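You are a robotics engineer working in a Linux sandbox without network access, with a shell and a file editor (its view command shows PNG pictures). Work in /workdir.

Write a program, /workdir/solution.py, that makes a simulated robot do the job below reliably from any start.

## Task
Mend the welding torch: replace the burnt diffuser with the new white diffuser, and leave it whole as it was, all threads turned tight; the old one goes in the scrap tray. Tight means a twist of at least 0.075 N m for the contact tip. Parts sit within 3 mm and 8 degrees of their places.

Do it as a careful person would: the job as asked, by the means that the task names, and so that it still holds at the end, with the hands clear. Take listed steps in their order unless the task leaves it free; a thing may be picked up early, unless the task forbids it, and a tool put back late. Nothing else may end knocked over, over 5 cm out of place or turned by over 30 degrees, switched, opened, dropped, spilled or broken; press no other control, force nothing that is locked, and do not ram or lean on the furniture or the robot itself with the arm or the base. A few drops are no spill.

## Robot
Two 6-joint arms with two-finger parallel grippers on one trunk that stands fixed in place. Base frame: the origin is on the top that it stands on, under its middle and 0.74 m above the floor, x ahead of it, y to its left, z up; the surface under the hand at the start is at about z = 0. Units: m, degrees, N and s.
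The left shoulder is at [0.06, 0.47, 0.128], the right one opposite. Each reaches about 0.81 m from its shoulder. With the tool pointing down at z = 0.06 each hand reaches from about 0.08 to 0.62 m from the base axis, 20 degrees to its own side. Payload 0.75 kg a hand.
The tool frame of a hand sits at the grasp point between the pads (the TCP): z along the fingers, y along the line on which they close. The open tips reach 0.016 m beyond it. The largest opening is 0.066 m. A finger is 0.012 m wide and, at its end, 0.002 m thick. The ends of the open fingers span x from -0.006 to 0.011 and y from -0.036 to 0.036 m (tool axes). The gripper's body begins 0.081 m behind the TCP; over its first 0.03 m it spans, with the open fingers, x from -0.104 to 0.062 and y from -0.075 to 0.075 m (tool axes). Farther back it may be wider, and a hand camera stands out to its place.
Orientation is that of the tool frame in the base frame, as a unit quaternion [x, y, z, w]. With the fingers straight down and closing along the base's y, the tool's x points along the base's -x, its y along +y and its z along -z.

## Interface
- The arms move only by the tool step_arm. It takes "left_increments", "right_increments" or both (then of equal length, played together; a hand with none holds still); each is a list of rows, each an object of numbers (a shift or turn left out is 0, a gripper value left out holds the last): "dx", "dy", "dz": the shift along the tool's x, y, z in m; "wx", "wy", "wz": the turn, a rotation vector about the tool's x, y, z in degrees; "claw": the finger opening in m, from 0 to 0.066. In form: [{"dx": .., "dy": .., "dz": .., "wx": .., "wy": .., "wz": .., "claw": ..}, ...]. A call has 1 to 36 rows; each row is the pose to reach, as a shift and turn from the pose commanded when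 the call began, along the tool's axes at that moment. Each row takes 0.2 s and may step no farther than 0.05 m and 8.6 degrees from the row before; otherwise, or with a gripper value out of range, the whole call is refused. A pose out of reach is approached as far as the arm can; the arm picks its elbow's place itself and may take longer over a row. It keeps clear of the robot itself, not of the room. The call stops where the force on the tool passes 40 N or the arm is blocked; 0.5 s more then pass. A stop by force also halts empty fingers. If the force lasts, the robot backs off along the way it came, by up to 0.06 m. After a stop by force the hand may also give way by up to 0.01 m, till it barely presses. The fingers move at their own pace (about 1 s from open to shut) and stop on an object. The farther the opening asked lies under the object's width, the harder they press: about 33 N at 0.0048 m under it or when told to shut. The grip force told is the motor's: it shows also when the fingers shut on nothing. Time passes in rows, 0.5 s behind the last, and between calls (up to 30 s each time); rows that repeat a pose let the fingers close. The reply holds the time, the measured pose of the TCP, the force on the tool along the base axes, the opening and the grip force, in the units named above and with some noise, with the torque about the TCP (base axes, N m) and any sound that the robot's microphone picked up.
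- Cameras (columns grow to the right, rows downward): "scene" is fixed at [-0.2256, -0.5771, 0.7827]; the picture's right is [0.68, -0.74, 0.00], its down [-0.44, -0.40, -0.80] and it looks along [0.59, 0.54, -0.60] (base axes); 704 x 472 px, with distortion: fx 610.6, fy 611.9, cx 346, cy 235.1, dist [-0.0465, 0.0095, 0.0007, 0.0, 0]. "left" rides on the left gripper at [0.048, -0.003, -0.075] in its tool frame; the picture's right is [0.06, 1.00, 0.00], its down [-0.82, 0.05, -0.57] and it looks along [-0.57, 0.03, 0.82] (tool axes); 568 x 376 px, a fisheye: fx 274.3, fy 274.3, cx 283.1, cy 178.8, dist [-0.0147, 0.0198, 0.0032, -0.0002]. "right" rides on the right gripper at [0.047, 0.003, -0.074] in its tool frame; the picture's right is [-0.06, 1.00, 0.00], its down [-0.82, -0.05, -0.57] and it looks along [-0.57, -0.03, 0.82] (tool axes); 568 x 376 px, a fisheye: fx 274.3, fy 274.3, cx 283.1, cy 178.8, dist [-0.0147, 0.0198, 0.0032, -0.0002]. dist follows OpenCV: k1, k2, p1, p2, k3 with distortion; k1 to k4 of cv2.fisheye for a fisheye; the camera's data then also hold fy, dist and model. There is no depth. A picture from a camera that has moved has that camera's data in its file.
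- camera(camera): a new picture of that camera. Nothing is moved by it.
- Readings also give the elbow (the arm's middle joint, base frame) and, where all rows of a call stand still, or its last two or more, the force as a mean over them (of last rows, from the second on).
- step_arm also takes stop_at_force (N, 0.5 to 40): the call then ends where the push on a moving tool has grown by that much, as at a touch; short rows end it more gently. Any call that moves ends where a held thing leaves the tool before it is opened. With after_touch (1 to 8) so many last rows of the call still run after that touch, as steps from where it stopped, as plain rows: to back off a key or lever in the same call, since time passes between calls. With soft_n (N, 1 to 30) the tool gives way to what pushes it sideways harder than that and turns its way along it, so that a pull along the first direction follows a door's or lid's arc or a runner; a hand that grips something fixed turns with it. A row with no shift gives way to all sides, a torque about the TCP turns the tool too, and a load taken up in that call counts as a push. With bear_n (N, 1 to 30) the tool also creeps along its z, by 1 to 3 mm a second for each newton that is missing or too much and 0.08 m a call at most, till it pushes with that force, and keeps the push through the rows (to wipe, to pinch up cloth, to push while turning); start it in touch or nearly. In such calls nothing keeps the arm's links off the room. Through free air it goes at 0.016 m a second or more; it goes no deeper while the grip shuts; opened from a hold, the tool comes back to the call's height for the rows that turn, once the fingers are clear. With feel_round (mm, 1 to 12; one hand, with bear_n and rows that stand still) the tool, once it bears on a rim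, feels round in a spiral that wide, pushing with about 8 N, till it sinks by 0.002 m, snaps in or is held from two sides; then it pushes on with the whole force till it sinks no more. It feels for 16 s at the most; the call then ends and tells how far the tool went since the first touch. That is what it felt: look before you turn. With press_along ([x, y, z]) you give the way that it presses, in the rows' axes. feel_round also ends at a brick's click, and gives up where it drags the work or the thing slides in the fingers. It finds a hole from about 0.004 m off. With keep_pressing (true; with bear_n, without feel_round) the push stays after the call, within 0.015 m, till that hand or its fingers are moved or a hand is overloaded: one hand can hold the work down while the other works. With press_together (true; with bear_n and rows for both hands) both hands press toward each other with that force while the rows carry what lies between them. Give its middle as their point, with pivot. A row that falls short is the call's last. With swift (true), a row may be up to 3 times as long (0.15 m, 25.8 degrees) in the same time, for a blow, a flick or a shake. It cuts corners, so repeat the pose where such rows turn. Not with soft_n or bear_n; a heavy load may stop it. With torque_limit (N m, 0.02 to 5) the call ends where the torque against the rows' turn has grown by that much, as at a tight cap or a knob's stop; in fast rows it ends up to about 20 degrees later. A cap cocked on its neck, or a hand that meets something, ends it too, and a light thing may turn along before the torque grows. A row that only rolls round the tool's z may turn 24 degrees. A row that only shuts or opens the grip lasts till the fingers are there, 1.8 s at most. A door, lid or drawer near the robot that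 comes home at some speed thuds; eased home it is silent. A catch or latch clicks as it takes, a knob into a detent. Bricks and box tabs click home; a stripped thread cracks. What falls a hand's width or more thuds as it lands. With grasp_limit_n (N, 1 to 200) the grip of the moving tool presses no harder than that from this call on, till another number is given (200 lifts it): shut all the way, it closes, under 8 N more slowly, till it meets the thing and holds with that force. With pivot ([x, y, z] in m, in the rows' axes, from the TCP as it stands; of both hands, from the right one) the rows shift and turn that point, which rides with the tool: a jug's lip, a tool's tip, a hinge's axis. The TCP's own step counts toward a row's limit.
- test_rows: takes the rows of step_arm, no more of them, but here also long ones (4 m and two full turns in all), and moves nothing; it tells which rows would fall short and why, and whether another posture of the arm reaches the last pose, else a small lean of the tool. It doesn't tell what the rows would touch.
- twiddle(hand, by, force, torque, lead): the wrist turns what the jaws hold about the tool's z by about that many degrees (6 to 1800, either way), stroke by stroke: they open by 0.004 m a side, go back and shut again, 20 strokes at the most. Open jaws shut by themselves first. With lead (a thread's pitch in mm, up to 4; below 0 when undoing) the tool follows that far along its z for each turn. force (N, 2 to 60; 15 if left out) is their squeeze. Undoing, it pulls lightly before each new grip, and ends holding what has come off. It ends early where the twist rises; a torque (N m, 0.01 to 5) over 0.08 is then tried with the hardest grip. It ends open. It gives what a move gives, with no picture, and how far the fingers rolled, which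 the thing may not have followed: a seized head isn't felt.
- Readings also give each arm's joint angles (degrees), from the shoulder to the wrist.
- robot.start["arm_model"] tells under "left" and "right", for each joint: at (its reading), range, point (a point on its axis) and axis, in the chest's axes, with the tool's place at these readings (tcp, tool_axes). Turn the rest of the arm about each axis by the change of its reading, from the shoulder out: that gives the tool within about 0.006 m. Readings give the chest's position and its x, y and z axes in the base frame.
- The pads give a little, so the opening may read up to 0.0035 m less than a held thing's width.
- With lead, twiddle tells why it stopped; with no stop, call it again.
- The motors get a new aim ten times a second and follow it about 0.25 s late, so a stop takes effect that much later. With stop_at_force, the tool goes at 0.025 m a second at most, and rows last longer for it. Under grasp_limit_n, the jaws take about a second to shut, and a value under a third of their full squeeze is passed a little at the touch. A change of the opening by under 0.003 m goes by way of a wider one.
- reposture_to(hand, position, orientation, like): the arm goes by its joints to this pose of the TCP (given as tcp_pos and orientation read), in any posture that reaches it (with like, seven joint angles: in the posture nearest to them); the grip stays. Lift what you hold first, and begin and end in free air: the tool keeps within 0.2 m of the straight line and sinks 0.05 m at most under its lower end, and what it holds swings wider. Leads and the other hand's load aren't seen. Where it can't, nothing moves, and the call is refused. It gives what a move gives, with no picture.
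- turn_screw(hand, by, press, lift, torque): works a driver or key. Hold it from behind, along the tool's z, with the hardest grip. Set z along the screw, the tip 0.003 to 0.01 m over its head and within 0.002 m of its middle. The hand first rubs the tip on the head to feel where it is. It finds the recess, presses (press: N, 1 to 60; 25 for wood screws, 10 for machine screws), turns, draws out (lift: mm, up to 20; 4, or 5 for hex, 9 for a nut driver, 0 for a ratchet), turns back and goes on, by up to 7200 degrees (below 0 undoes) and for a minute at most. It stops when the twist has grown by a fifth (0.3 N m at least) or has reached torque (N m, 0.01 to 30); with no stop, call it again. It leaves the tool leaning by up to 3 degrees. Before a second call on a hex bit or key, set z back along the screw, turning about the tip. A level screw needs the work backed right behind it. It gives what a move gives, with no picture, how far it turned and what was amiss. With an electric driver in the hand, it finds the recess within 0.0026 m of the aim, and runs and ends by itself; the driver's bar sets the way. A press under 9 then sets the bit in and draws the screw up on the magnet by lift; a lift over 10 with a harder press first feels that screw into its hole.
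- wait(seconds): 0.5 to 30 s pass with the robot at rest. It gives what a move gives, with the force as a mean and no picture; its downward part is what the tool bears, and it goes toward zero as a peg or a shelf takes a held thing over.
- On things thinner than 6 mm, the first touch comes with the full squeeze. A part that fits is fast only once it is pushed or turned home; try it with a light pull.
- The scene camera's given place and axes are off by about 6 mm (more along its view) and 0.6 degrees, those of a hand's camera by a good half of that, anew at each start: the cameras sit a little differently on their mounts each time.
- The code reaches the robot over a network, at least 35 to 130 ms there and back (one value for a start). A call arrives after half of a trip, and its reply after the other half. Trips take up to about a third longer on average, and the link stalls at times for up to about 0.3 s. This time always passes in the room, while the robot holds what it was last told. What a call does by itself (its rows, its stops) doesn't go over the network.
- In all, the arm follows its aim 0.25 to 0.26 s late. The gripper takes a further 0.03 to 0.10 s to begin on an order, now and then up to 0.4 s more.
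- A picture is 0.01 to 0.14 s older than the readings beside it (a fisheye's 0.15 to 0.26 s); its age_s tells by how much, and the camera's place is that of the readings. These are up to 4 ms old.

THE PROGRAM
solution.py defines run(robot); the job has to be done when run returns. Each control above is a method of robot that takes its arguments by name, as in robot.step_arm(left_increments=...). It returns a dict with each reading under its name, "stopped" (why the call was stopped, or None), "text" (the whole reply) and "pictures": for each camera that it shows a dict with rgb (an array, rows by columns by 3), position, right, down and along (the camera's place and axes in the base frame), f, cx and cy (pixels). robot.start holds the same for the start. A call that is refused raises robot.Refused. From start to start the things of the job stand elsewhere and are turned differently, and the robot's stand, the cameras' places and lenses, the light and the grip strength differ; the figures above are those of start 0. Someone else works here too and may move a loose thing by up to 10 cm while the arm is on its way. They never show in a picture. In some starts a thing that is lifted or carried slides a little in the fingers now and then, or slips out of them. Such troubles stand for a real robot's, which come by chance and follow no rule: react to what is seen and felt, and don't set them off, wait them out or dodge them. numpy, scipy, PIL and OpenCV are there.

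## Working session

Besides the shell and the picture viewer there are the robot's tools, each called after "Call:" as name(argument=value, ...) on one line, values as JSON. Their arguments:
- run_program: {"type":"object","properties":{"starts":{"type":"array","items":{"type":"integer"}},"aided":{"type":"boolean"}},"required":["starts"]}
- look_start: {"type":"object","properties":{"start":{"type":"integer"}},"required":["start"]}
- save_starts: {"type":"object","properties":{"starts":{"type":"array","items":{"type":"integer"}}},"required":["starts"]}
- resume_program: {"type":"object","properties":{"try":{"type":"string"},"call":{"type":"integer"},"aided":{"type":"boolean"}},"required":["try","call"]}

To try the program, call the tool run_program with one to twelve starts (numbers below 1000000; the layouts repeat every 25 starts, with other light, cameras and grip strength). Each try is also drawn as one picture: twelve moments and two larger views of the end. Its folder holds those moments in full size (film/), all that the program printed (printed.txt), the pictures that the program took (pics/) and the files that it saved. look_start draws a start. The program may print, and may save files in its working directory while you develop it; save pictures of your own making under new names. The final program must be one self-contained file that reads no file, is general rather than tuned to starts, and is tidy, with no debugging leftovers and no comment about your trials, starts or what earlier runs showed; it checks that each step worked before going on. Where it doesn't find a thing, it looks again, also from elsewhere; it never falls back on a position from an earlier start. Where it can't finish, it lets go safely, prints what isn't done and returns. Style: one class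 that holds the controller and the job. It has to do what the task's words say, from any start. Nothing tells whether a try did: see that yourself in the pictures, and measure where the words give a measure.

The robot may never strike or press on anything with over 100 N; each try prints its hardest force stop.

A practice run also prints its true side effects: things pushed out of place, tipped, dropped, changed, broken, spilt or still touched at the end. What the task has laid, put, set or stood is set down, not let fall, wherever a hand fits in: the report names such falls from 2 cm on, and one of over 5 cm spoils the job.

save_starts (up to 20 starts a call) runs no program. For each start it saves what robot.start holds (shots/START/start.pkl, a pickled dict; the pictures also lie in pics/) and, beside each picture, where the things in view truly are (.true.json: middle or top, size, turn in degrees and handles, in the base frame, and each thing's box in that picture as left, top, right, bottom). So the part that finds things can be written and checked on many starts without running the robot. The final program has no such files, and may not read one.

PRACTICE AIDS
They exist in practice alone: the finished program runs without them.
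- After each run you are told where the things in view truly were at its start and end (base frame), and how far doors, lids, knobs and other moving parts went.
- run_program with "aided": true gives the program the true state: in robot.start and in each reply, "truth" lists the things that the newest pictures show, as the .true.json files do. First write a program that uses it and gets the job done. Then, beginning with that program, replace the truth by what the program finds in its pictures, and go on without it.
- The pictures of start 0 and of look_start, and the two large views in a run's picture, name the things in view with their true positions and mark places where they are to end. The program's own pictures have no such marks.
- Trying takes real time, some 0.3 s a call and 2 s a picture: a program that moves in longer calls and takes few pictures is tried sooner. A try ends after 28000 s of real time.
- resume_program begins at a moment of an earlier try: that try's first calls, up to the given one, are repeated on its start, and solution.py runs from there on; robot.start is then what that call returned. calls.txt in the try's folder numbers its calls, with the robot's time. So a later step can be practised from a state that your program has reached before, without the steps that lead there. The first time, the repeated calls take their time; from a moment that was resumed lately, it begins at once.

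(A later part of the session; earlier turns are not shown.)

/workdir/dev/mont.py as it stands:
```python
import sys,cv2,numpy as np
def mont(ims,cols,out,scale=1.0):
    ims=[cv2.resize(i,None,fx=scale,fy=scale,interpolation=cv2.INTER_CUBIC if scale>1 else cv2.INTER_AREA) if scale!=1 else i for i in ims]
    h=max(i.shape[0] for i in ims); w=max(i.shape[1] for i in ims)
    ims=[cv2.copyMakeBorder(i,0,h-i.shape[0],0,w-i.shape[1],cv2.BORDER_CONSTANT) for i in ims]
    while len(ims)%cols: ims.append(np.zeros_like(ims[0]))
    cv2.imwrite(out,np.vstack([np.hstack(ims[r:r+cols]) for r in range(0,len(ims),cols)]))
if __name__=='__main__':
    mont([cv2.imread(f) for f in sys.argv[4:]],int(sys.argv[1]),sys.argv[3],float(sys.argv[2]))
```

```bash
cd /workdir && cat src/e_find.py src/devwrap.py src/z_tail.py dev/build.py
```

```text
    # ---- Finding ----

    def look(self, arm):
        """Takes a picture and corrects from it the arm's error estimate and the held part's place in the hand."""
        self.now = self.robot.wait(seconds=0.5)
        self.check_hold(arm)
        picture = self.develop(arm, self.robot.camera(camera=arm.name)["pictures"][arm.name])
        moved, arm.seen_at = min(np.abs(self.joints(arm) - arm.seen_at).max(), 1), self.joints(arm)
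        wander = np.repeat([0.0007 + 0.0026 * moved, 0, 0.0002 + 0.0008 * moved], [6, 6, 3])
        arm.covariance = arm.covariance + np.diag(wander ** 2)
        if arm.part:
            picture["camera"] = self.camera(arm)
            self.follow_grasp(arm, picture)
        picture["sure"] = arm.tied and self.refine(arm, picture)
        picture["camera"] = self.camera(arm)
        return picture

    def views(self, arm, targets, distance):
        """Looks at each place on the table in turn, from the near side and from the far side."""
        for target, heading in product(targets, (0, 180)):
            reach = target - self.shoulder(arm)
            azimuth = np.degrees(np.arctan2(reach[1], reach[0]))
            back = frame(-apply(arm.mount, distance * unit(np.array([0, -0.4, 1]))))
            for tilt in (0, 10, 20, 30, 40):
                q = self.solve(arm, tool(target, azimuth, tilt) @ spin(azimuth - heading) @ back)
                if q is not None and q[2] > 0.5 and self.clearance(arm, q, 0.066) > 3:
                    self.go(arm, q, None if arm.part else 0.066)
                    yield self.look(arm)
                    break

    def likeness(self, picture, name, colour):
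        """For each pixel, from -1 to 1, whether it has the colour rather than that of what is known there."""
        seen, shows = tones(picture["smooth"]), ~picture["hidden"]
        green = seen[shows][:, 1] - seen[shows][:, ::2].max(1)
        table = np.median(seen[shows][green >= np.percentile(green, 80)], axis=0)
        numbers, drawn = self.draw(picture, self.in_view(picture["camera"], **{name: None}))
        known = tones([d.colour or colour for d in drawn])[numbers]
        step, change = tones(colour) - known, seen - table + tones(TABLE) - known
        size = np.maximum(norm(step, axis=2), 1e-3)
        along = (change * step).sum(2) / size ** 2
        astray = norm(change - along[..., None] * step, axis=2) / size
        likeness = np.clip(2 * along - 1, -1, 1) * np.exp(-(astray / 1.2) ** 2) * (shows & (size > 0.1))
        likeness[[0, -1]] = likeness[:, [0, -1]] = 0
        return np.float32(likeness)

    def probes(self, pieces, posture):
        """Points just inside some pieces, and points round their foot."""
        corners = apply(posture, np.vstack([p.points for p in pieces]))
        low, high = corners.min(0), corners.max(0)
        points = self.random.uniform(low, high, (1000, 3))
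        local = np.c_[apply(inv(posture), points), np.ones(1000)]
        depths = np.min([(local @ p.planes.T).max(1) for p in pieces], axis=0)
        half, ring = (high - low)[:2] / 2, lathe([(1, 0)]).points[:, :2]
        ring = ring / np.abs(ring).max(1, keepdims=True) * (half + np.clip(0.3 * half.min(), 0.004, 0.02))
        return points[np.abs(depths + 0.0017) < 0.0013][:40], np.c_[ring + (low + high)[:2] / 2, np.full(len(ring), low[2])]

    def search(self, picture, name, near, radius, posture=STILL):
        """The likeliest places of a thing within a radius of a point, by its colours alone, with scores."""
        solids = [p for p in SHAPES[name] if p.colour and p.planes is not None]
        cues = {colour: self.probes([p for p in solids if p.colour == colour], posture) for colour in
                dict.fromkeys(p.colour for p in solids)} or {PAPER: LEAFLET_RIM}
        images = {colour: self.likeness(picture, name, colour) for colour in cues}
        size = min(0.2, norm(np.ptp(np.vstack([inside for inside, _ in cues.values()]), axis=0)[:2]))

        def heights(tries):
            levels = (0.003, 0.004, 0.008, 0.014) if name in PARTS else ()
            return np.max([0 * tries[:, 0]] + [z * (self.distances(
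                np.c_[tries[:, :2], np.full(len(tries), z - 0.0005)], only=("base", "tray")) < 0) for z in levels], axis=0)

        def scores(tries):
            def read(colour, points):
                flat = (tries[:, :1] + 1j * tries[:, 1:2]) + np.exp(1j * tries[:, 2:]) * (points[:, 0] + 1j * points[:, 1])
                seen = apply(inv(picture["camera"]), np.stack([flat.real, flat.imag, z + points[:, 2]], -1))
                return self.sample(images[colour], self.project(picture, seen))

            z = heights(tries)[:, None]
            if name == "leaflet":
                paper, table = (read(PAPER, points) for points in LEAFLET_RIM)
                return 2.6 * np.clip(np.minimum(paper, -table), 0, 0.5).sum(1) / (15 + (paper * table != 0).sum(1))
            return np.mean([0.6 * read(colour, inside).mean(1) - 0.4 * read(colour, around).mean(1)
                            for colour, (inside, around) in cues.items()], axis=0)

        span = [radius, radius, 0.7 if name == "leaflet" else np.pi]
        tries = np.r_[near[:2], 0] + self.random.uniform(-1, 1, (32000, 3)) * span
        on_table = np.abs(apply(inv(self.arms[0].base), tries * [1, 1, 0])[:, :2] - [0.31, 0]) < [0.28, 0.52]
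        tries = tries[on_table.all(1)]
        marks, found = scores(tries), []
        for _ in range(5):
            best = tries[np.argmax(marks)]
            marks[norm((tries - best) * [1, 1, size / 2 * (name not in PARTS)], axis=1) < max(0.4 * size, 0.015)] = -1
            for scale in (0.12, 0.05, 0.02):
                close = np.vstack([best, best + self.random.normal(size=(500, 3)) * scale * [size, size, span[2]]])
                best = close[np.argmax(scores(close))]
            place = frame((*best[:2], heights(best[None])[0])) @ spin(np.degrees(best[2])) @ posture
            found.append((scores(best[None])[0], place))
        self.note("search", name, [(round(float(s), 2), (p[:2, 3] * 1e3).round().tolist()) for s, p in found])
        return sorted(found, key=lambda pair: -pair[0])

    def spot(self, picture, name, near, radius):
        """Notes a thing's place if the picture shows it. Tells whether it does."""
        if name == "leaflet":
            options = [self.search(picture, name, near, radius)[0][::-1]]
        elif name == "tray":
            place = self.search(picture, name, near, radius)[0][1]
            options = [self.locate(picture, name, place @ spin(a), place, (0, 0, 0.1, 0.008, 0.008, 0)) for a in (0, 90)]
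        else:
            part, options = PARTS[name], []
            lying = frame((-part.length / 2, 0, part.width / 2)) @ spin(90, 1) @ spin(90)
            for posture in (lying,) if name == TIP else (STILL, lying):
                for score, place in self.search(picture, name, near, radius, posture)[:4]:
                    middle = frame(apply(place, UP * part.length / 2))
                    doubt = (0, 0, 0.25 * (posture is lying), 0.0025, 0.0025, 0.0003)
                    options += [self.locate(picture, name, place, middle, doubt)] if score > 0.2 else []
            if norm(near[:2]) < 0.025 and name in self.handled and picture["sure"]:
                options.append(self.locate_along(picture, name, SEATS[name], STEM_TOP - part.seat, 0.3 * (name == TIP)))
        place, score = max(options, key=lambda pair: pair[1], default=(None, 0))
        self.options = options
        if score > 0.6:
            self.note_place(name, place)
            self.note("spotted", name, round(score, 2), (place[:3, 3] * 1e3).round(1), place[:3, 2].round(2))
        return score > 0.6

    def note_place(self, name, place):
        self.places[name], self.last_seen[name] = place, place[:3, 3] * [1, 1, 0]

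    def seated(self, name):
        """Tells whether a part is on the torch, home or not."""
        return name in self.places and self.on_torch(self.places[name])

    def home(self, name):
        return self.seated(name) and self.places[name][2, 3] < PARTS[name].seat + 0.0025

    def table_grid(self, arm):
        return apply(arm.base, [(x, y, 0) for y in (0.1, -0.15, 0.33) for x in (0.3, 0.16, 0.44)])

    def find(self, name):
        """A thing's place. If it isn't known, looks where it was last and then all over the table."""
        targets = [self.last_seen[name]] if name in self.last_seen else []
        for target in targets + list(self.table_grid(self.arms[0])):
            arm = min(self.arms, key=lambda arm: norm(target - self.shoulder(arm)) + 0.15 * bool(arm.part))
            if name in self.places or any(self.spot(picture, name, target, 0.25) for picture in self.views(arm, [target], 0.33)):
                return self.places[name]
        raise RuntimeError("the %s was not found" % name)

    def find_fixture(self, arm, picture):
        """Ties an arm's frame to the torch's, if the picture shows its base plate and the rack."""
        score, place = self.search(picture, "base", self.table_grid(arm)[0], 0.3)[0]
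        before = arm.base, arm.error, arm.covariance, dict(self.places)
        arm.base = inv(place) @ arm.base
        self.places.update({"base": STILL, "torch": STILL}, **{name: SEATS[name] for name in (NOZZLE, TIP, OLD)})
        marks = apply(inv(self.camera(arm)), [(0, -0.035, 0.008), (-0.05, 0.2, 0.014)])
        slope = np.vstack([np.array([self.project(picture, apply(inv(nudge(1e-4 * e)), mark)) - self.project(picture, mark)
                                     for e in np.eye(6)]).T / 1e-4 for mark in marks]) @ self.camera_slope(arm)
        self.correct(arm, slope, np.zeros(4), inv(inv(slope @ arm.covariance @ slope.T) + np.eye(4) / 4 ** 2))
        arm.tied = picture["sure"] = score > 0.3 and self.refine(arm, picture) and self.refine(arm, picture)
        if not arm.tied:
            arm.base, arm.error, arm.covariance, self.places = before
        elif not self.other(arm).tied:
            self.other(arm).base = arm.base
        picture["camera"] = self.camera(arm)
        return arm.tied

    def survey(self, arm):
        """Calibrates an arm on its own fingers and on the fixture, and notes the other things in view."""
        calibrated = self.calibrate(arm, self.develop(arm, self.robot.start["pictures"][arm.name]))
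        self.rest(self.other(arm))
        self.rest(arm)
        for picture in self.views(arm, self.table_grid(arm), 0.42):
            calibrated = calibrated or self.calibrate(arm, picture)
            picture["camera"] = self.camera(arm)
            if calibrated and self.find_fixture(arm, picture):
                break
        else:
            raise RuntimeError("the %s hand didn't find the torch" % arm.name)
        for picture in chain([picture], self.views(arm, [np.array([0, 0.04, 0])], 0.36)):
            for name in ("leaflet", "tray", NEW):
                if name not in self.places and picture["sure"]:
                    self.spot(picture, name, (0, 0), 0.35)


# ======== development wrapper ========
import pickle, time, traceback, os
np.set_printoptions(precision=4, suppress=True, linewidth=220)
RESUME = None
TRUE = {"gas nozzle": NOZZLE, "contact tip": TIP, "burnt diffuser": OLD, "white diffuser": NEW, "scrap tray": "tray", "torch leaflet": "leaflet"}


class Counting:
    def __init__(self, robot, dev):
        self.r, self.dev, self.start, self.Refused = robot, dev, robot.start, robot.Refused

    def __getattr__(self, name):
        def call(**kw):
            try:
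                rep = getattr(self.r, name)(**kw)
            except self.Refused as e:
                self.dev.note("REFUSED", name, str(e)[:300]); raise
            self.dev.calls += 1
            if rep.get("truth"): self.dev.truth = rep["truth"]
            extra = [l for l in rep["text"].split("\n") if not l.startswith(("left_", "right_", "chest", "time_s", "left joints", "right joints"))]
            if name != "camera" and (extra or rep.get("stopped")): self.dev.note("  TEXT", name, rep.get("stopped"), extra)
            return rep
        return call


class Dev(TorchRepair):
    def __init__(self, robot):
        self.calls, self.truth, self.log, self.origin, self.cpu = 0, robot.start.get("truth"), [], None, time.process_time()
        self.moves, self.told = [], {}
        self.out = open("debug.txt", "a", buffering=1)
        if "arm_model" in robot.start and robot.start["time_s"] < 0.01:
            super().__init__(Counting(robot, self))
            for t in self.truth or []:
                if t["name"] == "gas nozzle": self.origin = np.array(t["centre"]) * [1, 1, 0]
        else:
            for path in RESUME:
                state = pickle.load(open(path, "rb"))
                if abs(state["now"]["left_tcp_pos"][0] - robot.start["left_tcp_pos"][0]) + abs(state["now"]["right_tcp_pos"][1] - robot.start["right_tcp_pos"][1]) < 0.003: break
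            self.__dict__.update(state); self.robot = Counting(robot, self)
            self.turner, self.helper = [self.arms[i] if i is not None else None for i in self.roles]
            if "left_tcp_pos" in robot.start: self.now = robot.start
            self.note("RESUMED", path)

    def note(self, *words):
        print(f"[{self.calls} {self.now['time_s']:.0f}s]", *words, file=self.out)

    def mark(self, tag):
        self.roles = [None if a is None else int(a is self.arms[1]) for a in (self.turner, self.helper)]
        state = {k: v for k, v in self.__dict__.items() if k not in ("robot", "log", "out", "turner", "helper", "last", "moves")}
        state["now"] = {k: v for k, v in self.now.items() if k != "pictures"}
        pickle.dump(state, open(f"state_{tag}.pkl", "wb"))
        self.note("MARK", tag, "call", self.calls, "cpu", round(time.process_time() - self.cpu))

    def true_parts(self):
        if self.origin is None: return {}
        return {TRUE[t["name"]]: t for t in self.truth or [] if t["name"] in TRUE}

    def compare(self):
        places = dict(self.places, **{a.part: self.pose(a) @ a.grasp for a in self.arms if a.part})
        for name, t in self.true_parts().items():
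            if name in PARTS:
                c = (np.array(t["centre"]) - self.origin) * 1e3
                mine = apply(places[name], UP * PARTS[name].length / 2) * 1e3 if name in places else None
                if (mine is None or norm(c - mine) > 2 or any(a.part == name for a in self.arms)) and self.told.get(name) != tuple(c.round()):
                    self.told[name] = tuple(c.round())
                    self.note("      TRUE", name, c.round(1), "tilt", t["tilt"], "yaw", t["yaw"], "| mine-true", None if mine is None else ((mine - c).round(1), round(float(np.degrees(np.arccos(np.clip(places[name][2, 2], -1, 1)))), 1)))

    def look(self, arm):
        before = pickle.dumps(dict(arms=self.arms, places=self.places, handled=self.handled))
        picture = super().look(arm)
        self.log.append(dict(hand=arm.name, before=before, after=pickle.dumps(dict(arms=self.arms, places=self.places, handled=self.handled)), call=self.calls,
                             pic={k: v for k, v in picture.items() if k not in ("smooth", "hidden")}, truth=self.truth, origin=self.origin,
                             now={k: v for k, v in self.now.items() if k != "pictures"}))
        self.note("LOOK", len(self.log) - 1, arm.name, picture["sure"], "tcp", (self.pose(arm)[:3, 3] * 1e3).round(1), "err", np.degrees(arm.error[:6]).round(1))
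        self.compare()
        return picture

    def play(self, arm, commands, claw=None, **options):
        q0, u0 = self.joints(arm), self.command(arm)
        done = super().play(arm, commands, claw, **options)
        import sys
        self.moves.append(dict(arm=arm.name, q0=q0, u0=u0, q=self.joints(arm), u=self.command(arm), f=self.now[arm.name + "_wrist_force"], t=self.now[arm.name + "_wrist_torque"],
                               part=arm.part, w=self.opening(arm), by=sys._getframe(1).f_code.co_name + "/" + sys._getframe(2).f_code.co_name, call=self.calls, time=self.now["time_s"]))
        return done

    def go_on(self):
        self.keep_on()


def run(robot):
    dev = Dev(robot)
    try:
        dev.go_on() if dev.places else dev.run()
    except BaseException:
        dev.note(traceback.format_exc()); print(traceback.format_exc()[-600:])
    finally:
        dev.note("END cpu", round(time.process_time() - dev.cpu))
        pickle.dump(dev.log, open("log.pkl", "wb")); pickle.dump(dev.moves, open("moves.pkl", "wb"))


def run(robot):
    TorchRepair(robot).run()
import sys,re
parts=['a_head','b_arm','c_vision','d_plan','e_find','f_job']
def source(): return ''.join(open(f'/workdir/src/{p}.py').read().rstrip('\n')+'\n'+('\n' if p in('a_head','b_arm') else '') for p in parts)
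if __name__=='__main__':
    s=source()
    if sys.argv[1]=='dev':
        w=open('/workdir/src/devwrap.py').read()
        rs=[a for a in sys.argv[2:] if a.endswith('.pkl')]; ex=[a for a in sys.argv[2:] if a.endswith('.py')]
        w=w.replace('RESUME = None','RESUME = '+repr(['/workdir/'+r for r in rs]))
        s+=w+''.join('\n'+open(e).read() for e in ex)
    open('/workdir/solution.py','w').write(s); compile(s,'s','exec'); print(len(s.split('\n')),'lines')
```

```bash
cd /workdir && cat src/f_job.py
```

```text
    # ---- Handling ----

    def reach_for(self, arm, name, grasp, roll=None):
        """Brings the open fingers round a part, and turns its noted place to suit them. Gives the access used."""
        part, steady = PARTS[name], self.seated(name)
        for _ in range(5):
            place = self.places[name]
            access = self.access(arm, name, place, grasp, True, roll)
            if access is None:
                raise RuntimeError("the %s can't be reached" % name)
            self.go(arm, access.hover, access.opening)
            picture = self.look(arm)
            if not steady and not self.spot(picture, name, place[:3, 3], 0.13):
                del self.places[name]
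                raise RuntimeError("the %s is no longer where it was" % name)
            middle = UP * part.length / 2
            shift = apply(self.places[name], middle) - apply(place, middle)
            turn = np.cross(place[:3, 2], self.places[name][:3, 2])
            if norm(shift) < 0.005 and norm(turn) < 0.15 and (picture["sure"] or not steady):
                break
        else:
            raise RuntimeError("the %s couldn't be made out" % name)
        turn *= np.sign(place[:3, 2] @ self.places[name][:3, 2])
        change = frame(apply(self.places[name], middle), rot(turn)) @ frame(-apply(place, middle))
        self.places[name], pose = change @ access.place, change @ access.pose
        self.settle(arm, frame(UP * access.height) @ pose, part.pad, 0.0015)
        if self.feed(arm, pose, -0.012, part.pad) > 0.004:
            if not steady:
                del self.places[name]
            raise RuntimeError("the fingers met something on their way to the %s" % name)
        if steady:
            self.look(arm)
        self.settle(arm, pose, part.pad, 0.0007)
        return access

    def grip(self, arm, name):
        """Shuts the fingers on a part and notes how it lies between them."""
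        self.jaws(arm, 0.0)
        self.note("grip", name, self.opening(arm))
        if abs(self.opening(arm) - PARTS[name].width) > 0.005:
            if not self.seated(name):
                del self.places[name]
            raise RuntimeError("the fingers missed the %s" % name)
        grasp = inv(self.pose(arm)) @ self.places[name]
        arm.grasp = frame((0, -apply(grasp, UP * PARTS[name].hold)[1], 0)) @ grasp

    def lift(self, arm, name, height):
        """Draws a gripped part straight up from its place. Tells whether it came."""
        arm.part, place = name, self.places.pop(name)
        self.handled.add(name)
        goal = frame(UP * height) @ (place @ inv(arm.grasp) if self.on_torch(place) else self.pose(arm))
        step, force = (0.004, PULL) if name == TIP else (0.01, 2 * PULL)
        if self.feed(arm, goal, step, arm.grasp[:3, 3], force) < 0.003:
            return True
        arm.part, self.places[name] = None, place
        self.relax(arm)
        return False

    def pick(self, arm, name, grasp):
        access = self.reach_for(arm, name, grasp)
        self.grip(arm, name)
        if not self.lift(arm, name, access.height if self.seated(name) else 0.04):
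            raise RuntimeError("the %s doesn't come off" % name)

    def hover(self, arm, goal, roll=None):
        """Takes the held part to over its place. Gives the access to it."""
        name = arm.part
        for _ in range(4):
            grasp, access = arm.grasp, self.access(arm, name, goal, arm.grasp, False, roll)
            if access is None:
                raise RuntimeError("the %s can't be brought to its place" % name)
            self.go(arm, access.hover)
            picture, aimed = self.look(arm), goal
            if self.in_tray(goal):
                if not self.spot(picture, "tray", goal[:3, 3], 0.13):
                    del self.places["tray"]
                goal = self.scrap_place()
            shift = (goal - aimed)[:3, 3]
            if grasp is arm.grasp and norm(shift) < 0.02 and norm(self.joints(arm) - access.hover) < 0.2:
                access.place = frame(shift) @ access.place
                return access
        raise RuntimeError("the %s couldn't be lined up with its place" % name)

    def insert(self, arm, goal, roll=None):
        """Lowers the held part onto the table, or onto or into the torch, till it rests there. Gives that place."""
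        def at(height, offset=(0, 0)):
            return frame((*offset, height - seat)) @ access.place @ inv(arm.grasp)

        def lower(height, step, offset=(0, 0), **options):
            return height + self.feed(arm, at(height, offset), -step, arm.grasp[:3, 3], **options)

        name, seat, access = arm.part, goal[2, 3], self.hover(arm, goal, roll)
        self.settle(arm, at(seat + access.height), arm.grasp[:3, 3], 0.0015)
        if not self.on_torch(goal):
            if lower(seat + 0.006, 0.012) < seat + 0.008:
                lower(seat - 0.008, 0.003)
            return access.place
        if lower(STEM_TOP + 0.005, 0.01) > STEM_TOP + 0.009:
            raise RuntimeError("the %s met something over the torch" % name)
        for offset in 0.0015 * np.array([(0, 0), (0, 0), (1, 0), (-1, 0), (0, 1), (0, -1)]):
            self.look(arm)
            self.settle(arm, at(STEM_TOP + 0.004, offset), arm.grasp[:3, 3], 0.0004)
            if lower(STEM_TOP - 0.007, 0.0025, offset) < STEM_TOP - 0.0025:
                break
            self.feed(arm, at(STEM_TOP + 0.005), 0.005, arm.grasp[:3, 3])
        else:
            raise RuntimeError("the %s doesn't go on" % name)
        if name != TIP and lower(seat - 0.006, 0.004, force=PUSH if name == NOZZLE else 1.5 * TOUCH) > seat + 0.015:
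            raise RuntimeError("the %s doesn't go home" % name)
        return access.place

    def let_go(self, arm, name):
        """Opens the fingers from a part that rests in its place and draws them away."""
        self.relax(arm)
        arm.part = None
        self.jaws(arm, PARTS[name].width + SPARE)
        self.feed(arm, frame(UP * (PARTS[name].length - PARTS[name].hold + 0.024)) @ self.pose(arm), 0.015)

    def put(self, arm, goal):
        """Sets the held part down and sees where it then is."""
        name, place = arm.part, self.insert(arm, goal)
        self.last_seen[name] = place[:3, 3] * [1, 1, 0]
        self.let_go(arm, name)
        if name == TIP and self.on_torch(goal):
            self.note_place(name, place)
        elif not self.spot(self.look(arm), name, place[:3, 3], 0.08):
            self.find(name)

    def free_arms(self):
        return [arm for arm in self.arms if not arm.part]

    def carry(self, name, goal, arms):
        """Takes a part to a place with a single grip, if one of the arms can. Tells whether it did."""
        plan = self.plan(arms, name, self.find(name), goal)
        if plan:
            self.note("carry", name, plan.arm.name, plan.lean, round(plan.cost, 2), (goal[:3, 3] * 1e3).round())
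            self.pick(plan.arm, name, plan.grasp)
            self.put(plan.arm, goal)
        return bool(plan)

    def fitting_cost(self, **supposed):
        """What it would cost the helper to bring the new diffuser to the torch, with things as supposed."""
        places, self.places = self.places, dict(self.places, **supposed)
        plan = NEW in places and not self.seated(NEW) and self.plan([self.helper], NEW, places[NEW], SEATS[NEW])
        self.places = places
        return plan.cost if plan else np.inf

    def set_aside(self, name, takers, goal, budget=np.inf):
        """Stands a part on a free spot from which one of the takers can bring it to the goal, if both ways
        together cost less than the budget. Tells whether it did."""
        holder = next((arm for arm in self.arms if arm.part == name), None)
        source = self.pose(holder) if holder else self.find(name)
        taking = holder or self.plan(self.free_arms(), name, source)
        if not taking or not holder and taking.cost > budget:
            return False
        options, fitting = [], np.inf if name == NEW else self.fitting_cost()
        for spot in self.free_spots(name, (source[:3, 3] + goal[:3, 3]) / 2)[:60]:
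            there = (self.access(holder, name, spot, holder.grasp, False) if holder
                     else self.plan(self.free_arms(), name, source, spot))
            back = there and self.plan(takers, name, spot, goal)
            if back and (fitting == np.inf or self.fitting_cost(**{name: spot}) < fitting + 0.3):
                options.append((there.cost + back.cost + 0.05 * len(options), spot))
                if len(options) > min(2 * min(cost for cost, _ in options), 4):
                    break
        cost, spot = min(options, key=lambda option: option[0], default=(np.inf, None))
        if cost >= budget:
            return False
        if holder:
            self.put(holder, spot)
        return bool(holder) or self.carry(name, spot, self.free_arms())

    def ease(self, name, goal, arms):
        """Moves a part to a free spot if its way to the goal is barred for the arms, or much easier from there."""
        plan = self.plan(arms, name, self.find(name), goal)
        if not plan or plan.cost > 1.2:
            self.set_aside(name, arms, goal, plan.cost - 0.4 if plan else np.inf)

    def bring(self, name, goal):
        """Takes a part to a place with the free hands, if need be by way of another. Tells whether it did."""
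        self.ease(name, goal, self.free_arms())
        return self.carry(name, goal, self.free_arms())

    # ---- The tip's thread ----

    def roll_room(self, arm, way):
        """How far the wrist can still roll by whole flats of the tip: undoing for way 1, tightening for -1."""
        return 60 * int((arm.limits[5, 1] - 0.15 - way * self.joints(arm)[5]) / np.radians(60))

    def regrip(self, arm, way):
        """Opens from the tip, rolls back to make room for another stroke that way, and grips it again."""
        self.relax(arm)
        self.jaws(arm, PARTS[TIP].width + 0.011)
        back = -way * self.roll_room(arm, -way)
        self.roll(arm, back)
        self.places[TIP] = self.places[TIP] @ spin(back)
        self.settle(arm, self.places[TIP] @ inv(self.grasp_for(TIP, 0)), PARTS[TIP].pad, 0.001)
        self.grip(arm, TIP)

    def note_turn(self, degrees):
        """Moves the tip's noted place along its thread."""
        height = self.places[TIP][2, 3]
        rise = np.clip(height + PITCH * degrees / 360, SEATS[TIP][2, 3], TIP_LOOSE[2, 3]) - height
        self.places[TIP] = frame(UP * rise) @ self.places[TIP] @ spin(degrees)

    def unscrew(self, arm):
        """Turns the tip out stroke by stroke till it comes with a light pull, and keeps hold of it."""
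        self.reach_for(arm, TIP, self.grasp_for(TIP, 0), roll=-135)
        self.grip(arm, TIP)
        for _ in range(14):
            stroke = self.roll_room(arm, 1)
            if not self.roll(arm, stroke):
                raise RuntimeError("the tip doesn't turn")
            self.note_turn(stroke)
            if self.places[TIP][2, 3] > TIP_LOOSE[2, 3] - 0.0001 and self.lift(arm, TIP, 0.015):
                return
            self.regrip(arm, 1)
        raise RuntimeError("the tip doesn't come out")

    def wind(self, arm, stroke):
        """Turns the tip in by a stroke, or where it binds in small steps till it is tight. Tells whether it is."""
        start, left = self.joints(arm)[5], stroke
        for _ in range(8):
            if left < 3:
                break
            creeping = not self.roll(arm, -left, pace=6, torque_limit=0.07) or self.twist(arm) > BINDING
            self.note("wind", round(left), creeping, round(np.degrees(self.joints(arm)[5]), 1), round(self.twist(arm), 3))
            for count in range(60 * creeping):
                self.roll(arm, -2.5)
                self.note("   creep", round(np.degrees(start - self.joints(arm)[5]), 1), round(self.twist(arm), 3))
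                if self.twist(arm) > TIGHT:
                    self.note_turn(np.degrees(self.joints(arm)[5] - start))
                    return True
                if count > 4 and self.twist(arm) < BINDING or self.joints(arm)[5] < arm.limits[5, 0] + 0.08:
                    break
            left = stroke - np.degrees(start - self.joints(arm)[5])
        self.note_turn(left - stroke)
        return False

    def screw_in(self, arm):
        """Starts the tip in its thread and turns it in till it is tight.

        The first stroke is a short one, so that the last begins well before the tip binds."""
        square = self.grasp_for(TIP, 0)
        if not arm.part and not self.seated(TIP) and not self.bring(TIP, TIP_LOOSE):
            raise RuntimeError("the tip can't be brought back to the torch")
        if arm.part and norm(gap(arm.grasp, square) * [0.04, 0.04, 0, 1, 1, 0.7]) > 0.003:
            self.put(arm, TIP_LOOSE)
        if arm.part:
            self.note_place(TIP, self.insert(arm, TIP_LOOSE, roll=135))
            arm.part = None
        else:
            self.reach_for(arm, TIP, square, roll=135)
            self.grip(arm, TIP)
        for count in range(12):
            if self.wind(arm, 240 if count else 120):
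                break
            if not count and self.lift(arm, TIP, 0.008):
                raise RuntimeError("the tip's thread didn't take")
            self.regrip(arm, -1)
        else:
            raise RuntimeError("the tip doesn't get tight")
        if self.places[TIP][2, 3] > SEATS[TIP][2, 3] + 0.002:
            raise RuntimeError("the tip binds before it is home")
        self.tight = True
        self.let_go(arm, TIP)

    # ---- The job ----

    def scrap_place(self):
        return self.find("tray") @ frame(UP * 0.004)

    def in_tray(self, place):
        return "tray" in self.places and (np.abs((inv(self.places["tray"]) @ place)[:2, 3]) < (0.05, 0.06)).all()

    def scrapped(self):
        return OLD in self.places and self.in_tray(self.places[OLD])

    def prepare(self):
        """Makes sure that both arms are calibrated, every thing's place is known and each arm has its task."""
        for arm in self.arms:
            if not arm.tied:
                self.survey(arm)
        for name in ("leaflet", "tray", *PARTS):
            if not any(arm.part == name for arm in self.arms):
                self.find(name)
        if not self.turner:
            self.mark("surveyed")
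            ways = [self.access(arm, TIP, SEATS[TIP], self.grasp_for(TIP, 0), True) for arm in self.arms]
            self.turner = self.arms[int(np.argmin([way.cost if way else np.inf for way in ways]))]
            self.helper = self.other(self.turner)
        for arm in self.arms:
            if arm.part and (arm.part != TIP or arm is self.helper):
                if not self.set_aside(arm.part, self.arms, self.scrap_place() if arm.part == OLD else SEATS[arm.part]):
                    raise RuntimeError("there is no place to set the %s down" % arm.part)

    def swap_diffusers(self):
        """One hand takes the tip out and holds it while the other changes the diffusers."""
        if self.seated(TIP):
            if self.seated(NOZZLE):
                self.ease(NEW, SEATS[NEW], [self.helper])
                self.mark("nozzle")
                if not self.set_aside(NOZZLE, self.arms, SEATS[NOZZLE]):
                    raise RuntimeError("there is no way to take the nozzle off")
            self.ease(NEW, SEATS[NEW], [self.helper])
            self.mark("unscrew")
            self.unscrew(self.turner)
        if self.seated(OLD):
            self.mark("old")
            if not self.carry(OLD, self.scrap_place(), self.free_arms()):
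                self.set_aside(OLD, self.arms, self.scrap_place())
        self.mark("new")
        if self.seated(OLD) or not self.bring(NEW, SEATS[NEW]):
            if self.turner.part:
                self.put(self.turner, TIP_LOOSE)
            raise RuntimeError("one hand alone can't swap the diffusers")
        if not self.home(NEW):
            raise RuntimeError("the new diffuser isn't home")

    def mend(self):
        """Does what is left of the job, from whatever state it is in."""
        self.prepare()
        if not self.home(NEW):
            self.swap_diffusers()
        if not self.tight:
            self.mark("screw")
            self.screw_in(self.turner)
        if not self.home(NOZZLE):
            self.mark("close")
            self.bring(NOZZLE, SEATS[NOZZLE])
        if not self.scrapped():
            self.mark("scrap")
            self.bring(OLD, self.scrap_place())
        if self.undone():
            raise RuntimeError("not done yet: " + self.undone())

    def undone(self):
        steps = {"the new diffuser isn't on": self.home(NEW), "the tip isn't tightened": self.tight,
                 "the nozzle isn't back on": self.tight and self.home(NOZZLE), "the old diffuser isn't in the tray": self.scrapped()}
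        return "; ".join(step for step, done in steps.items() if not done)

    def back_off(self, arm):
        """After a step has failed, frees a hand from the work and draws it up."""
        self.now = self.robot.wait(seconds=0.5)
        self.attempt(self.check_hold, arm)
        if not arm.resting and self.pose(arm)[2, 3] < 0.26:
            self.relax(arm)
            if not arm.part and self.opening(arm) < 0.03:
                self.jaws(arm, self.opening(arm) + SPARE)
            sleeved = arm.part == NOZZLE and norm(self.pose(arm)[:2, 3]) < 0.02
            self.feed(arm, frame(UP * (0.095 if sleeved else 0.045)) @ self.pose(arm), 0.012, force=2 * PULL if sleeved else PULL)

    def put_away(self, arm):
        """Sets down what a hand still holds and takes it clear of the work."""
        if arm.part == TIP and not self.seated(NOZZLE):
            self.attempt(self.put, arm, TIP_LOOSE)
        for spot in self.free_spots(arm.part, self.pose(arm)[:3, 3]) if arm.part else ():
            if arm.part and self.access(arm, arm.part, spot, arm.grasp, False):
                self.attempt(self.put, arm, spot)
        self.rest(arm)

    def attempt(self, step, *arguments):
        """Runs a step. Tells whether it worked, and prints why if it didn't."""
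        try:
            step(*arguments)
        except (RuntimeError, self.robot.Refused) as trouble:
            print("Trouble:", trouble)
            self.note("trouble", trouble)
            return False
        return True

    def run(self):
        for arm in self.arms:
            self.resume(arm)
        self.keep_on()

    def keep_on(self):
        for _ in range(12):
            if self.attempt(self.mend):
                break
            for arm in self.arms:
                self.attempt(self.back_off, arm)
        for arm in sorted(self.arms, key=lambda arm: arm.resting):
            self.attempt(self.put_away, arm)
        print("Not done: " + self.undone() if self.undone() else "The torch is mended.")
```

```bash
cd /workdir && cat dev/lg.sh dev/lib.py; grep -n "trouble\|MARK\|carry\|spotted\|GRASP\|TRUE new\|TRUE old\|TEXT" runs/022_start12/debug.txt | cut -c1-200 | head -120
```

```text
# usage: lg.sh run from_call to_call [exclude regex]
awk -v a=$2 -v b=$3 '{c=substr($1,2)+0; if ($1 ~ /^\[/ && c>=a && c<=b) print}' /workdir/runs/$1/debug.txt | grep -v "${4:-zzzz}" | sed 's/np.float64//g; s/array//g; s/  */ /g; s/^\[\([0-9]*\) [0-9]*s\]/\1/' | cut -c1-${W:-150}
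import sys; sys.path.insert(0,'/workdir/dev')
import pickle, time
from build import source
exec(source())
from cam import start, truth
from mont import mont
np.set_printoptions(precision=4, suppress=True, linewidth=220)
class Off(TorchRepair):
    quiet=False
    def note(self,*w):
        if not self.quiet: print(*w)
def blank(i):
    return Off(SimpleNamespace(start=start(i)))
def overlay(v,pic,scale=2,box=None,names=None):
    things=v.in_view(pic['camera'])
    im=cv2.resize(pic['rgb'][...,::-1],None,fx=scale,fy=scale,interpolation=cv2.INTER_CUBIC)
    E=v.expected_edges(pic,things,things)
    uv=v.project(pic,E[:,:3])
    for p,o in zip(uv,E[:,3:5]):
        c=(p+.5)*scale-.5; cv2.line(im,tuple(np.int32(c.round())),tuple(np.int32((c+o*scale*.7).round())),(0,0,255),1)
    cs,_=cv2.findContours(cv2.resize(np.uint8(pic['hidden']),None,fx=scale,fy=scale,interpolation=cv2.INTER_NEAREST),cv2.RETR_LIST,cv2.CHAIN_APPROX_NONE); cv2.drawContours(im,cs,-1,(0,160,0),1)
    return im if box is None else im[box[1]*scale:box[3]*scale,box[0]*scale:box[2]*scale]
def restore(e,when='after'):
    v=Off.__new__(Off); v.random=np.random.default_rng(0); v.now=e['now']; v.last_seen={}; v.handled=set(PARTS); v.__dict__.update({k:x for k,x in pickle.loads(e[when]).items() if k!="seated"})
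    arm=[a for a in v.arms if a.name==e['hand']][0]; pic=v.develop(arm,e['pic']); pic['camera']=v.camera(arm)
    return v,arm,pic
6:[7 11s]       TRUE new diffuser [78. 55. 12.] tilt 0 yaw -164.0 | mine-true None
13:[7 11s] spotted leaflet 0.85 [173.2 -51.8   0. ] [0. 0. 1.]
17:[7 11s] spotted tray 0.84 [ -50.5 -239.6   -0. ] [-0.  0.  1.]
28:[7 11s] spotted new diffuser 0.68 [79.4 55.5 -0. ] [-0. -0.  1.]
48:[23 44s] MARK surveyed call 23 cpu 5
49:[23 44s] carry new diffuser left 15 0.41 [112. -17.   0.]
61:[27 58s] spotted new diffuser 0.69 [79.1 56.2 -0. ] [-0.  0.  1.]
90:[39 72s]       TRUE new diffuser [110. -18.  46.] tilt 0 yaw -166.0 | mine-true (array([3.6, 2.4, 0.2]), 0.4)
105:[54 89s]       TRUE new diffuser [109. -20.  12.] tilt 0 yaw -138.0 | mine-true None
112:[54 89s] spotted new diffuser 0.68 [113.7 -17.8  -0.1] [-0.  0.  1.]
113:[54 89s] MARK nozzle call 54 cpu 11
114:[54 89s] carry nozzle left 0 0.03 [-128.  -21.    0.]
135:[73 111s]   TEXT step_arm None ['heard: pop']
181:[106 150s] spotted nozzle 0.82 [-127.4  -22.     0. ] [ 0. -0.  1.]
182:[106 150s] MARK unscrew call 106 cpu 14
217:[170 238s] MARK old call 170 cpu 15
218:[170 238s] carry old diffuser right 33 0.94 [ -50. -240.    4.]
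255:[189 266s]       TRUE old diffuser [ -48. -237.   51.] tilt 0 yaw -148.0 | mine-true (array([-1.2, -3.5,  0.5]), 0.3)
276:[192 271s]       TRUE old diffuser [ -83. -235.  238.] tilt 32 yaw -153.0 | mine-true (array([-1.6, -2.3, -0.9]), 32.0)
280:[192 271s] spotted tray 0.86 [ -52.  -241.8    0. ] [-0.  0.  1.]
297:[195 276s]       TRUE old diffuser [ -51. -241.   49.] tilt 0 yaw -148.0 | mine-true (array([-1.4, -3.8,  0.5]), 0.2)
317:[198 282s]       TRUE old diffuser [ -83. -238.  236.] tilt 32 yaw -153.0 | mine-true (array([-1.8, -1.9, -0.7]), 32.3)
321:[198 282s] spotted tray 0.89 [ -52.1 -241.9    0. ] [-0.  0.  1.]
338:[201 287s]       TRUE old diffuser [ -51. -240.   49.] tilt 0 yaw -149.0 | mine-true (array([-1.7, -4.5,  0.5]), 0.2)
358:[204 292s]       TRUE old diffuser [ -84. -236.  236.] tilt 32 yaw -154.0 | mine-true (array([-1.3, -2.2, -0.4]), 32.3)
362:[204 292s] spotted tray 0.89 [ -52.3 -242.     0. ] [-0.  0.  1.]
379:[207 297s]       TRUE old diffuser [ -51. -236.   49.] tilt 0 yaw -149.0 | mine-true (array([-1.1, -4.3,  0.6]), 0.3)
399:[210 302s]       TRUE old diffuser [ -85. -236.  236.] tilt 32 yaw -154.0 | mine-true (array([-1.4, -2.2,  0.8]), 31.9)
403:[210 302s] spotted tray 0.81 [ -52.3 -241.6    0. ] [-0.  0.  1.]
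404:[210 302s] trouble the old diffuser couldn't be lined up with its place
423:[220 315s] GRASP changed old diffuser 0.81 [11.6  0.  21.9]
426:[220 315s]       TRUE old diffuser [-184. -228.   43.] tilt 1 yaw -179.0 | mine-true (array([-0.6, -3.5,  2.4]), 2.3)
431:[223 320s]       TRUE old diffuser [-183. -226.   46.] tilt 3 yaw -129.0 | mine-true (array([-1.6, -3.8,  1.5]), 0.2)
444:[236 334s]       TRUE old diffuser [-182. -223.   12.] tilt 0 yaw -128.0 | mine-true None
455:[236 334s] spotted old diffuser 0.68 [-182.3 -226.1    0.1] [-0. -0.  1.]
456:[236 334s] MARK new call 236 cpu 35
457:[236 334s] carry new diffuser right 33 0.62 [  0.   0. 125.]
461:[239 340s]       TRUE new diffuser [131.  42.  12.] tilt 0 yaw -139.0 | mine-true (array([-17.3, -59.8,  -0.1]), 0.0)
472:[239 340s] spotted new diffuser 0.62 [133.6  47.9   0.3] [0. 0. 1.]
473:[239 340s] trouble the new diffuser can't be reached
478:[246 349s] MARK new call 246 cpu 37
479:[246 349s] carry new diffuser right 57 3.19 [  0.   0. 125.]
493:[249 352s] trouble the new diffuser is no longer where it was
510:[260 371s] spotted new diffuser 0.91 [133.6  42.9  -0. ] [-0.  0.  1.]
511:[260 371s] MARK new call 260 cpu 40
512:[260 371s] carry new diffuser right 57 2.73 [  0.   0. 125.]
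528:[264 383s] spotted new diffuser 0.71 [131.1  39.9   0.2] [-0. -0.  1.]
560:[280 405s]       TRUE new diffuser [  0.   1. 175.] tilt 1 yaw -174.0 | mine-true (array([-0.9,  0.1,  1.5]), 0.4)
580:[284 409s]       TRUE new diffuser [  1.  -1. 165.] tilt 0 yaw -174.0 | mine-true (array([-0.7,  0.4,  1.4]), 0.6)
611:[316 447s]       TRUE new diffuser [  0.   1. 137.] tilt 0 yaw -172.0 | mine-true None
746:[335 500s] spotted new diffuser 0.68 [-71.3 254.6  24. ] [-0.17 -0.99  0.  ]
747:[335 500s] trouble the new diffuser isn't home
753:[343 510s] MARK new call 343 cpu 55
810:[365 539s] trouble one hand alone can't swap the diffusers
815:[373 548s] MARK unscrew call 373 cpu 59
834:[391 571s] MARK new call 391 cpu 60
894:[416 604s] trouble one hand alone can't swap the diffusers
899:[424 613s] MARK unscrew call 424 cpu 65
914:[439 631s]   TEXT step_arm stopped in row 1 (left hand): the held thing left the tool; the commanded pose is now the measured one ['stopped in row 1 (left hand): the held thing left the tool; the 
915:[440 633s] trouble the left arm was stopped
916:[441 634s] trouble the tip slipped out of the fingers
933:[451 645s] spotted tip 0.76 [  0.2   0.3 144.8] [0. 0. 1.]
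934:[451 645s] MARK unscrew call 451 cpu 67
953:[469 671s] MARK new call 469 cpu 68
1142:[548 767s] trouble the tip doesn't go on
1147:[555 774s] MARK new call 555 cpu 77
1337:[634 866s] trouble the tip doesn't go on
1342:[641 874s] MARK new call 641 cpu 86
1536:[725 972s] trouble the tip doesn't go on
1541:[732 980s] MARK new call 732 cpu 95
1738:[818 1080s] trouble the tip doesn't go on
1743:[825 1088s] MARK new call 825 cpu 103
1942:[898 1172s] trouble the tip doesn't go on
2057:[945 1225s] GRASP changed tip 0.61 [ 0.9  0.1 37.4]
```

```bash
cd /workdir && bash dev/lg.sh 022_start12 280 335 "settle\|search" | head -120
```

```text
280 locate new diffuser 31 40 [ 0. 0. -0.] [ 0.3 -0. -0.1]
280 locate new diffuser 31 40 [-0. -0. -0.] [ -0.2 -0. -10.2]
280 locate new diffuser 31 40 [-0. -0. -0.] [-0.2 -0. -5.3]
280 locate new diffuser 31 40 [-0. 0. -0.] [-0.2 -0. -0.5]
280 locate new diffuser 31 40 [-0. 0. -0.] [-0.2 -0. 4.4]
280 locate new diffuser 31 40 [-0. 0. -0.] [-0.2 -0. 9.3]
280 locate new diffuser 21 80 [-0. 0. -0.] [ 0.3 -0.1 1. ]
280 locate new diffuser 30 39 [ 0. -1.1 0. ] [ 0.2 -0. 0.2]
280 locate new diffuser 27 32 [-0. 12.9 0. ] [ 0.1 -0.1 0.4]
280 locate new diffuser 33 41 [ 0. -10.8 -0. ] [ 0.4 -0. 1. ]
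280 locate new diffuser 31 40 [ 0. 0.2 -0. ] [ 0.1 0. -0. ]
280 locate new diffuser 31 56 [-0. 13.2 0. ] [-0.1 -0. 0. ]
280 locate new diffuser 32 41 [ 0. -10.9 -0. ] [ 0.1 -0. 1.1]
280 refine right 50 64 [-0.19 0.1 0.18] [1.5 1.5 0.3]
280 LOOK 32 right True tcp [ -5.4 -1.5 186.2] err [-2.4 -0.1 0.4 1.9 -1.2 -1.9]
280 TRUE new diffuser [ 0. 1. 175.] tilt 1 yaw -174.0 | mine-true (([-0.9, 0.1, 1.5]), 0.4)
280 TRUE tip [-134. 398. 251.] tilt 1 yaw 91.0 | mine-true (([ 0.5, 1.3, -0. ]), 1.0)
282 feed [-7. -6.7 0.3] [0.1 0.6] [1.8, 6.58, 0.93]
284 locate new diffuser 30 40 [ 0. 0. -0.] [ 0.4 -0. -0.2]
284 locate new diffuser 3 26 [-0. 0. -0.] [0.1 0.1 3.3]
284 locate new diffuser 30 40 [-0. -0. -0.] [-0.3 -0. -5.3]
284 locate new diffuser 30 40 [-0. 0. -0.] [-0.3 -0. -0.5]
284 locate new diffuser 30 40 [-0. 0. -0.] [-0.3 -0. 4.4]
284 locate new diffuser 29 40 [-0. 0. -0.] [-0.2 -0. 9.3]
284 locate new diffuser 18 82 [-0. 0. -0.] [ 0.2 -0.1 0.6]
284 locate new diffuser 31 41 [ 0. 0. -0.] [ 0.5 0. -0.4]
284 locate new diffuser 35 56 [-0. 9.7 -0. ] [ 0.3 -0.1 0.5]
284 locate new diffuser 28 41 [ 0. -10.9 -0. ] [ 0.3 -0. 1. ]
284 locate new diffuser 27 33 [-0. -1.8 0. ] [-0. -0. 0.2]
284 locate new diffuser 35 58 [-0. 10.1 -0. ] [-0. -0.1 0.5]
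284 locate new diffuser 30 41 [ 0. -11.1 -0. ] [ 0.1 -0. 1. ]
284 refine right 70 98 [-0.04 -0.43 0.01] [ 0.5 -0.3 0.5]
284 LOOK 33 right True tcp [ -4.3 -3.2 176. ] err [-2.2 0. 0.1 1.9 -0.9 -2. ]
284 TRUE new diffuser [ 1. -1. 165.] tilt 0 yaw -174.0 | mine-true (([-0.7, 0.4, 1.4]), 0.6)
292 feed [-2.5 -5.1 6.5] [0.2 0.9] [2.11, 6.77, 0.86]
293 feed [-2.5 -1.6 4.8] [0.3 0.7] [-2.28, -6.8, -0.17]
294 feed [-2.5 -4.6 0.3] [ 0.5 -0.4] [-2.83, -9.64, -1.2]
295 feed [-4. -3. 20.8] [-0.3 -0.1] [0.08, -0.98, 2.06]
296 feed [-4. -4.4 16.4] [0.2 0.6] [1.05, 5.3, 1.27]
297 feed [-4. -4. 12.5] [ 0.8 -0.2] [1.29, 6.05, 1.09]
298 feed [-4. -3.3 9.2] [-0.2 0.1] [1.39, 4.74, 1.3]
299 feed [-4. -2.4 6.8] [ 0.8 -0.4] [0.61, 4.26, 4.12]
300 feed [-4. -0. 6.8] [ 0.4 -0.6] [-0.19, 5.64, 5.53]
301 feed [-4. 0.1 6.9] [ 0.5 -0.5] [0.03, 5.89, 7.23]
302 feed [-4. -0.1 6.8] [ 0.6 -0.5] [-0.16, 6.0, 6.13]
303 feed [-4. 0.1 6.9] [ 0.5 -0.4] [1.3, 2.98, 8.08]
304 feed [-4. 0.1 7. ] [ 0.3 -0.5] [-3.19, -7.39, 6.16]
305 feed [-4. -0.1 6.9] [ 0.1 -0.6] [-4.68, -10.1, 6.47]
306 feed [-4. -0.1 6.9] [-0. -0.6] [-3.71, -8.25, 9.69]
307 feed [-4. 0. 6.9] [-0.1 -0.6] [-3.55, -7.48, 11.78]
308 feed [-4. -0.1 6.8] [-0.1 -0.5] [-4.55, -10.41, 12.13]
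309 feed [-4. 0. 6.8] [-0.2 -0.6] [-6.06, -10.41, 14.42]
312 feed [15. 11.8 21.7] [0.4 0.4] [0.49, -0.26, -3.58]
313 feed [15. 18.4 3.3] [0.1 0.2] [0.74, 2.87, -2.74]
314 feed [ 3.3 4.6 -1.3] [ 0. -0.2] [1.88, 8.17, -0.7]
316 refine right 32 76 [ 0. -0.03 -0.04] [-0.3 -0.2 0. ]
316 LOOK 34 right False tcp [ -4.6 -2. 183. ] err [-2.2 0. 0.1 1.9 -0.9 -2. ]
316 TRUE new diffuser [ 0. 1. 137.] tilt 0 yaw -172.0 | mine-true None
316 TRUE tip [-135. 398. 252.] tilt 1 yaw 91.0 | mine-true (([ 0.8, 1.1, -0.2]), 1.2)
316 travel right 0 0 0.85 1.0 [ 12. -33. 114. -2. 100. 12.]
317 travel left 0 0 0.85 1.0 [ 52. 22. 56. 3. 104. 52.]
320 locate tip 32 35 [-0.1 0.1 0. ] [ 0.4 0. -0.5]
320 refine left 371 402 [ 0.11 -0.07 -0.02] [ 0.7 -2. -1.3]
320 LOOK 35 left True tcp [-32.4 -1. 245.2] err [ 1.5 0.4 -0.4 -2.8 -1.9 0.9]
320 TRUE tip [-33. -1. 236.] tilt 0 yaw 90.0 | mine-true (([ 0.5, -0. , -0.3]), 0.7)
320 locate new diffuser 20 47 [ 0. -0. 0.] [2.8 0.1 0. ]
320 locate new diffuser 21 45 [-0. 0. 0.] [-1.4 -0.7 -0. ]
320 locate new diffuser 20 47 [ 0. -0. -0.] [-1.9 -1.2 -0. ]
320 locate new diffuser 0 0 [0. 0. 0.] [0. 0. 0.]
320 locate new diffuser 11 20 [-0. 0. -5.9] [3.3 1.9 0. ]
320 locate new diffuser 0 0 [0. 0. 0.] [0. 0. 0.]
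320 locate new diffuser 23 45 [-0. 0. 1.2] [ 0.4 -3.4 -0. ]
320 locate new diffuser 16 44 [-0. -0. -4.4] [-1.2 2. 0. ]
320 locate new diffuser 0 10 [0. 0. 0.] [0. 0. 0.]
320 locate new diffuser 0 9 [0. 0. 0.] [0. 0. 0.]
320 locate new diffuser 0 8 [0. 0. 0.] [0. 0. 0.]
320 locate new diffuser 0 7 [0. 0. 0.] [0. 0. 0.]
320 locate new diffuser 0 0 [0. 0. 0.] [0. 0. 0.]
320 locate new diffuser 0 0 [0. 0. 0.] [0. 0. 0.]
320 travel left 0 0 0.85 1.0 [ 46. 33. 37. 3. 111. -134.]
323 locate tip 31 35 [-0.2 0.3 -0. ] [ 0.3 -0.1 -0.5]
323 refine left 353 369 [0.25 0.05 0.02] [ 0. -1. -1.9]
323 LOOK 36 left True tcp [ 31.7 2.1 246.8] err [ 1.4 0.3 -0.3 -2.9 -2. 0.8]
323 TRUE tip [ 32. 2. 237.] tilt 0 yaw -90.0 | mine-true (([-0.2, 0.1, 0.3]), 0.8)
323 locate new diffuser 14 44 [ 0. -0. 0.] [ 0.2 -1.6 -0. ]
323 locate new diffuser 15 26 [ 0. -0. -0.] [-3.5 1. 0. ]
323 locate new diffuser 0 0 [0. 0. 0.] [0. 0. 0.]
323 locate new diffuser 13 48 [-0. 0. -0.] [1. 2.6 0. ]
323 locate new diffuser 12 40 [ 0. 0. -10.1] [-0.6 -0.6 -0. ]
323 locate new diffuser 15 44 [0. 0. 2.2] [-2.6 1.8 0. ]
323 locate new diffuser 0 0 [0. 0. 0.] [0. 0. 0.]
323 locate new diffuser 0 11 [ -0. 0. -27.5] [-4. -2. 0.1]
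323 locate new diffuser 10 12 [-0. 0. -0.] [ 0.1 0.4 -0.7]
323 locate new diffuser 0 10 [0. 0. 0.] [0. 0. 0.]
323 locate new diffuser 0 10 [0. 0. 0.] [0. 0. 0.]
323 locate new diffuser 0 8 [0. 0. 0.] [0. 0. 0.]
323 locate new diffuser 0 2 [0. 0. 0.] [0. 0. 0.]
323 locate new diffuser 0 0 [0. 0. 0.] [0. 0. 0.]
323 travel left 0 0 0.85 1.0 [ 58. 17. 63. 3. 101. 58.]
326 locate tip 30 34 [-0.1 0.2 -0. ] [ 0.5 0. -0.7]
326 refine left 290 294 [0.29 0.01 0.14] [ 0.9 -1.6 -0.8]
326 LOOK 37 left True tcp [-79.8 -10.8 245.5] err [ 1.5 0.2 -0.1 -2.7 -1.9 0.9]
326 TRUE tip [-80. -11. 236.] tilt 0 yaw 90.0 | mine-true (([0.1, 0.2, 0. ]), 0.7)
326 locate new diffuser 16 46 [ 0. -0. -0.] [-1.3 0.6 -0. ]
326 locate new diffuser 15 47 [ 0. -0. -0.] [-0.2 0.7 0. ]
326 locate new diffuser 15 50 [-0. 0. 0.] [1. 2.6 0. ]
326 locate new diffuser 21 44 [-0. -0. 0.] [2.1 1.3 0. ]
326 locate new diffuser 18 44 [-0. -0. -5.8] [-2.5 -2.7 -0. ]
326 locate new diffuser 19 46 [ -0. 0. -11.3] [-1.4 1.8 0. ]
326 locate new diffuser 20 45 [ 0. 0. -3.5] [-3.5 -4. -0.1]
326 locate new diffuser 16 44 [-0. -0. -4.1] [2.6 0.3 0. ]
326 travel left 0 0 0.85 1.0 [ 52. 25. 51. 3. 106. -129.]
329 locate tip 25 34 [-0.1 0.4 -0. ] [ 0.4 -0. -0.6]
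329 locate tip 29 35 [ 0. -0. 0.] [-0.7 -0.1 -8.4]
329 locate tip 27 34 [ 0. -0. 0.] [-0.6 -0.1 -4.1]
329 locate tip 29 35 [0. 0. 0.] [-0.6 -0.1 0.4]
329 locate tip 26 35 [0. 0.1 0. ] [-0.4 -0.1 4.8]
329 locate tip 24 35 [0. 0.1 0. ] [-0.3 -0.1 9.1]
329 locate tip 23 35 [0. 0.1 0. ] [ 0. -0.2 13.3]
329 locate tip 7 36 [-0. 0.1 0. ] [0.6 0.3 9.1]
```

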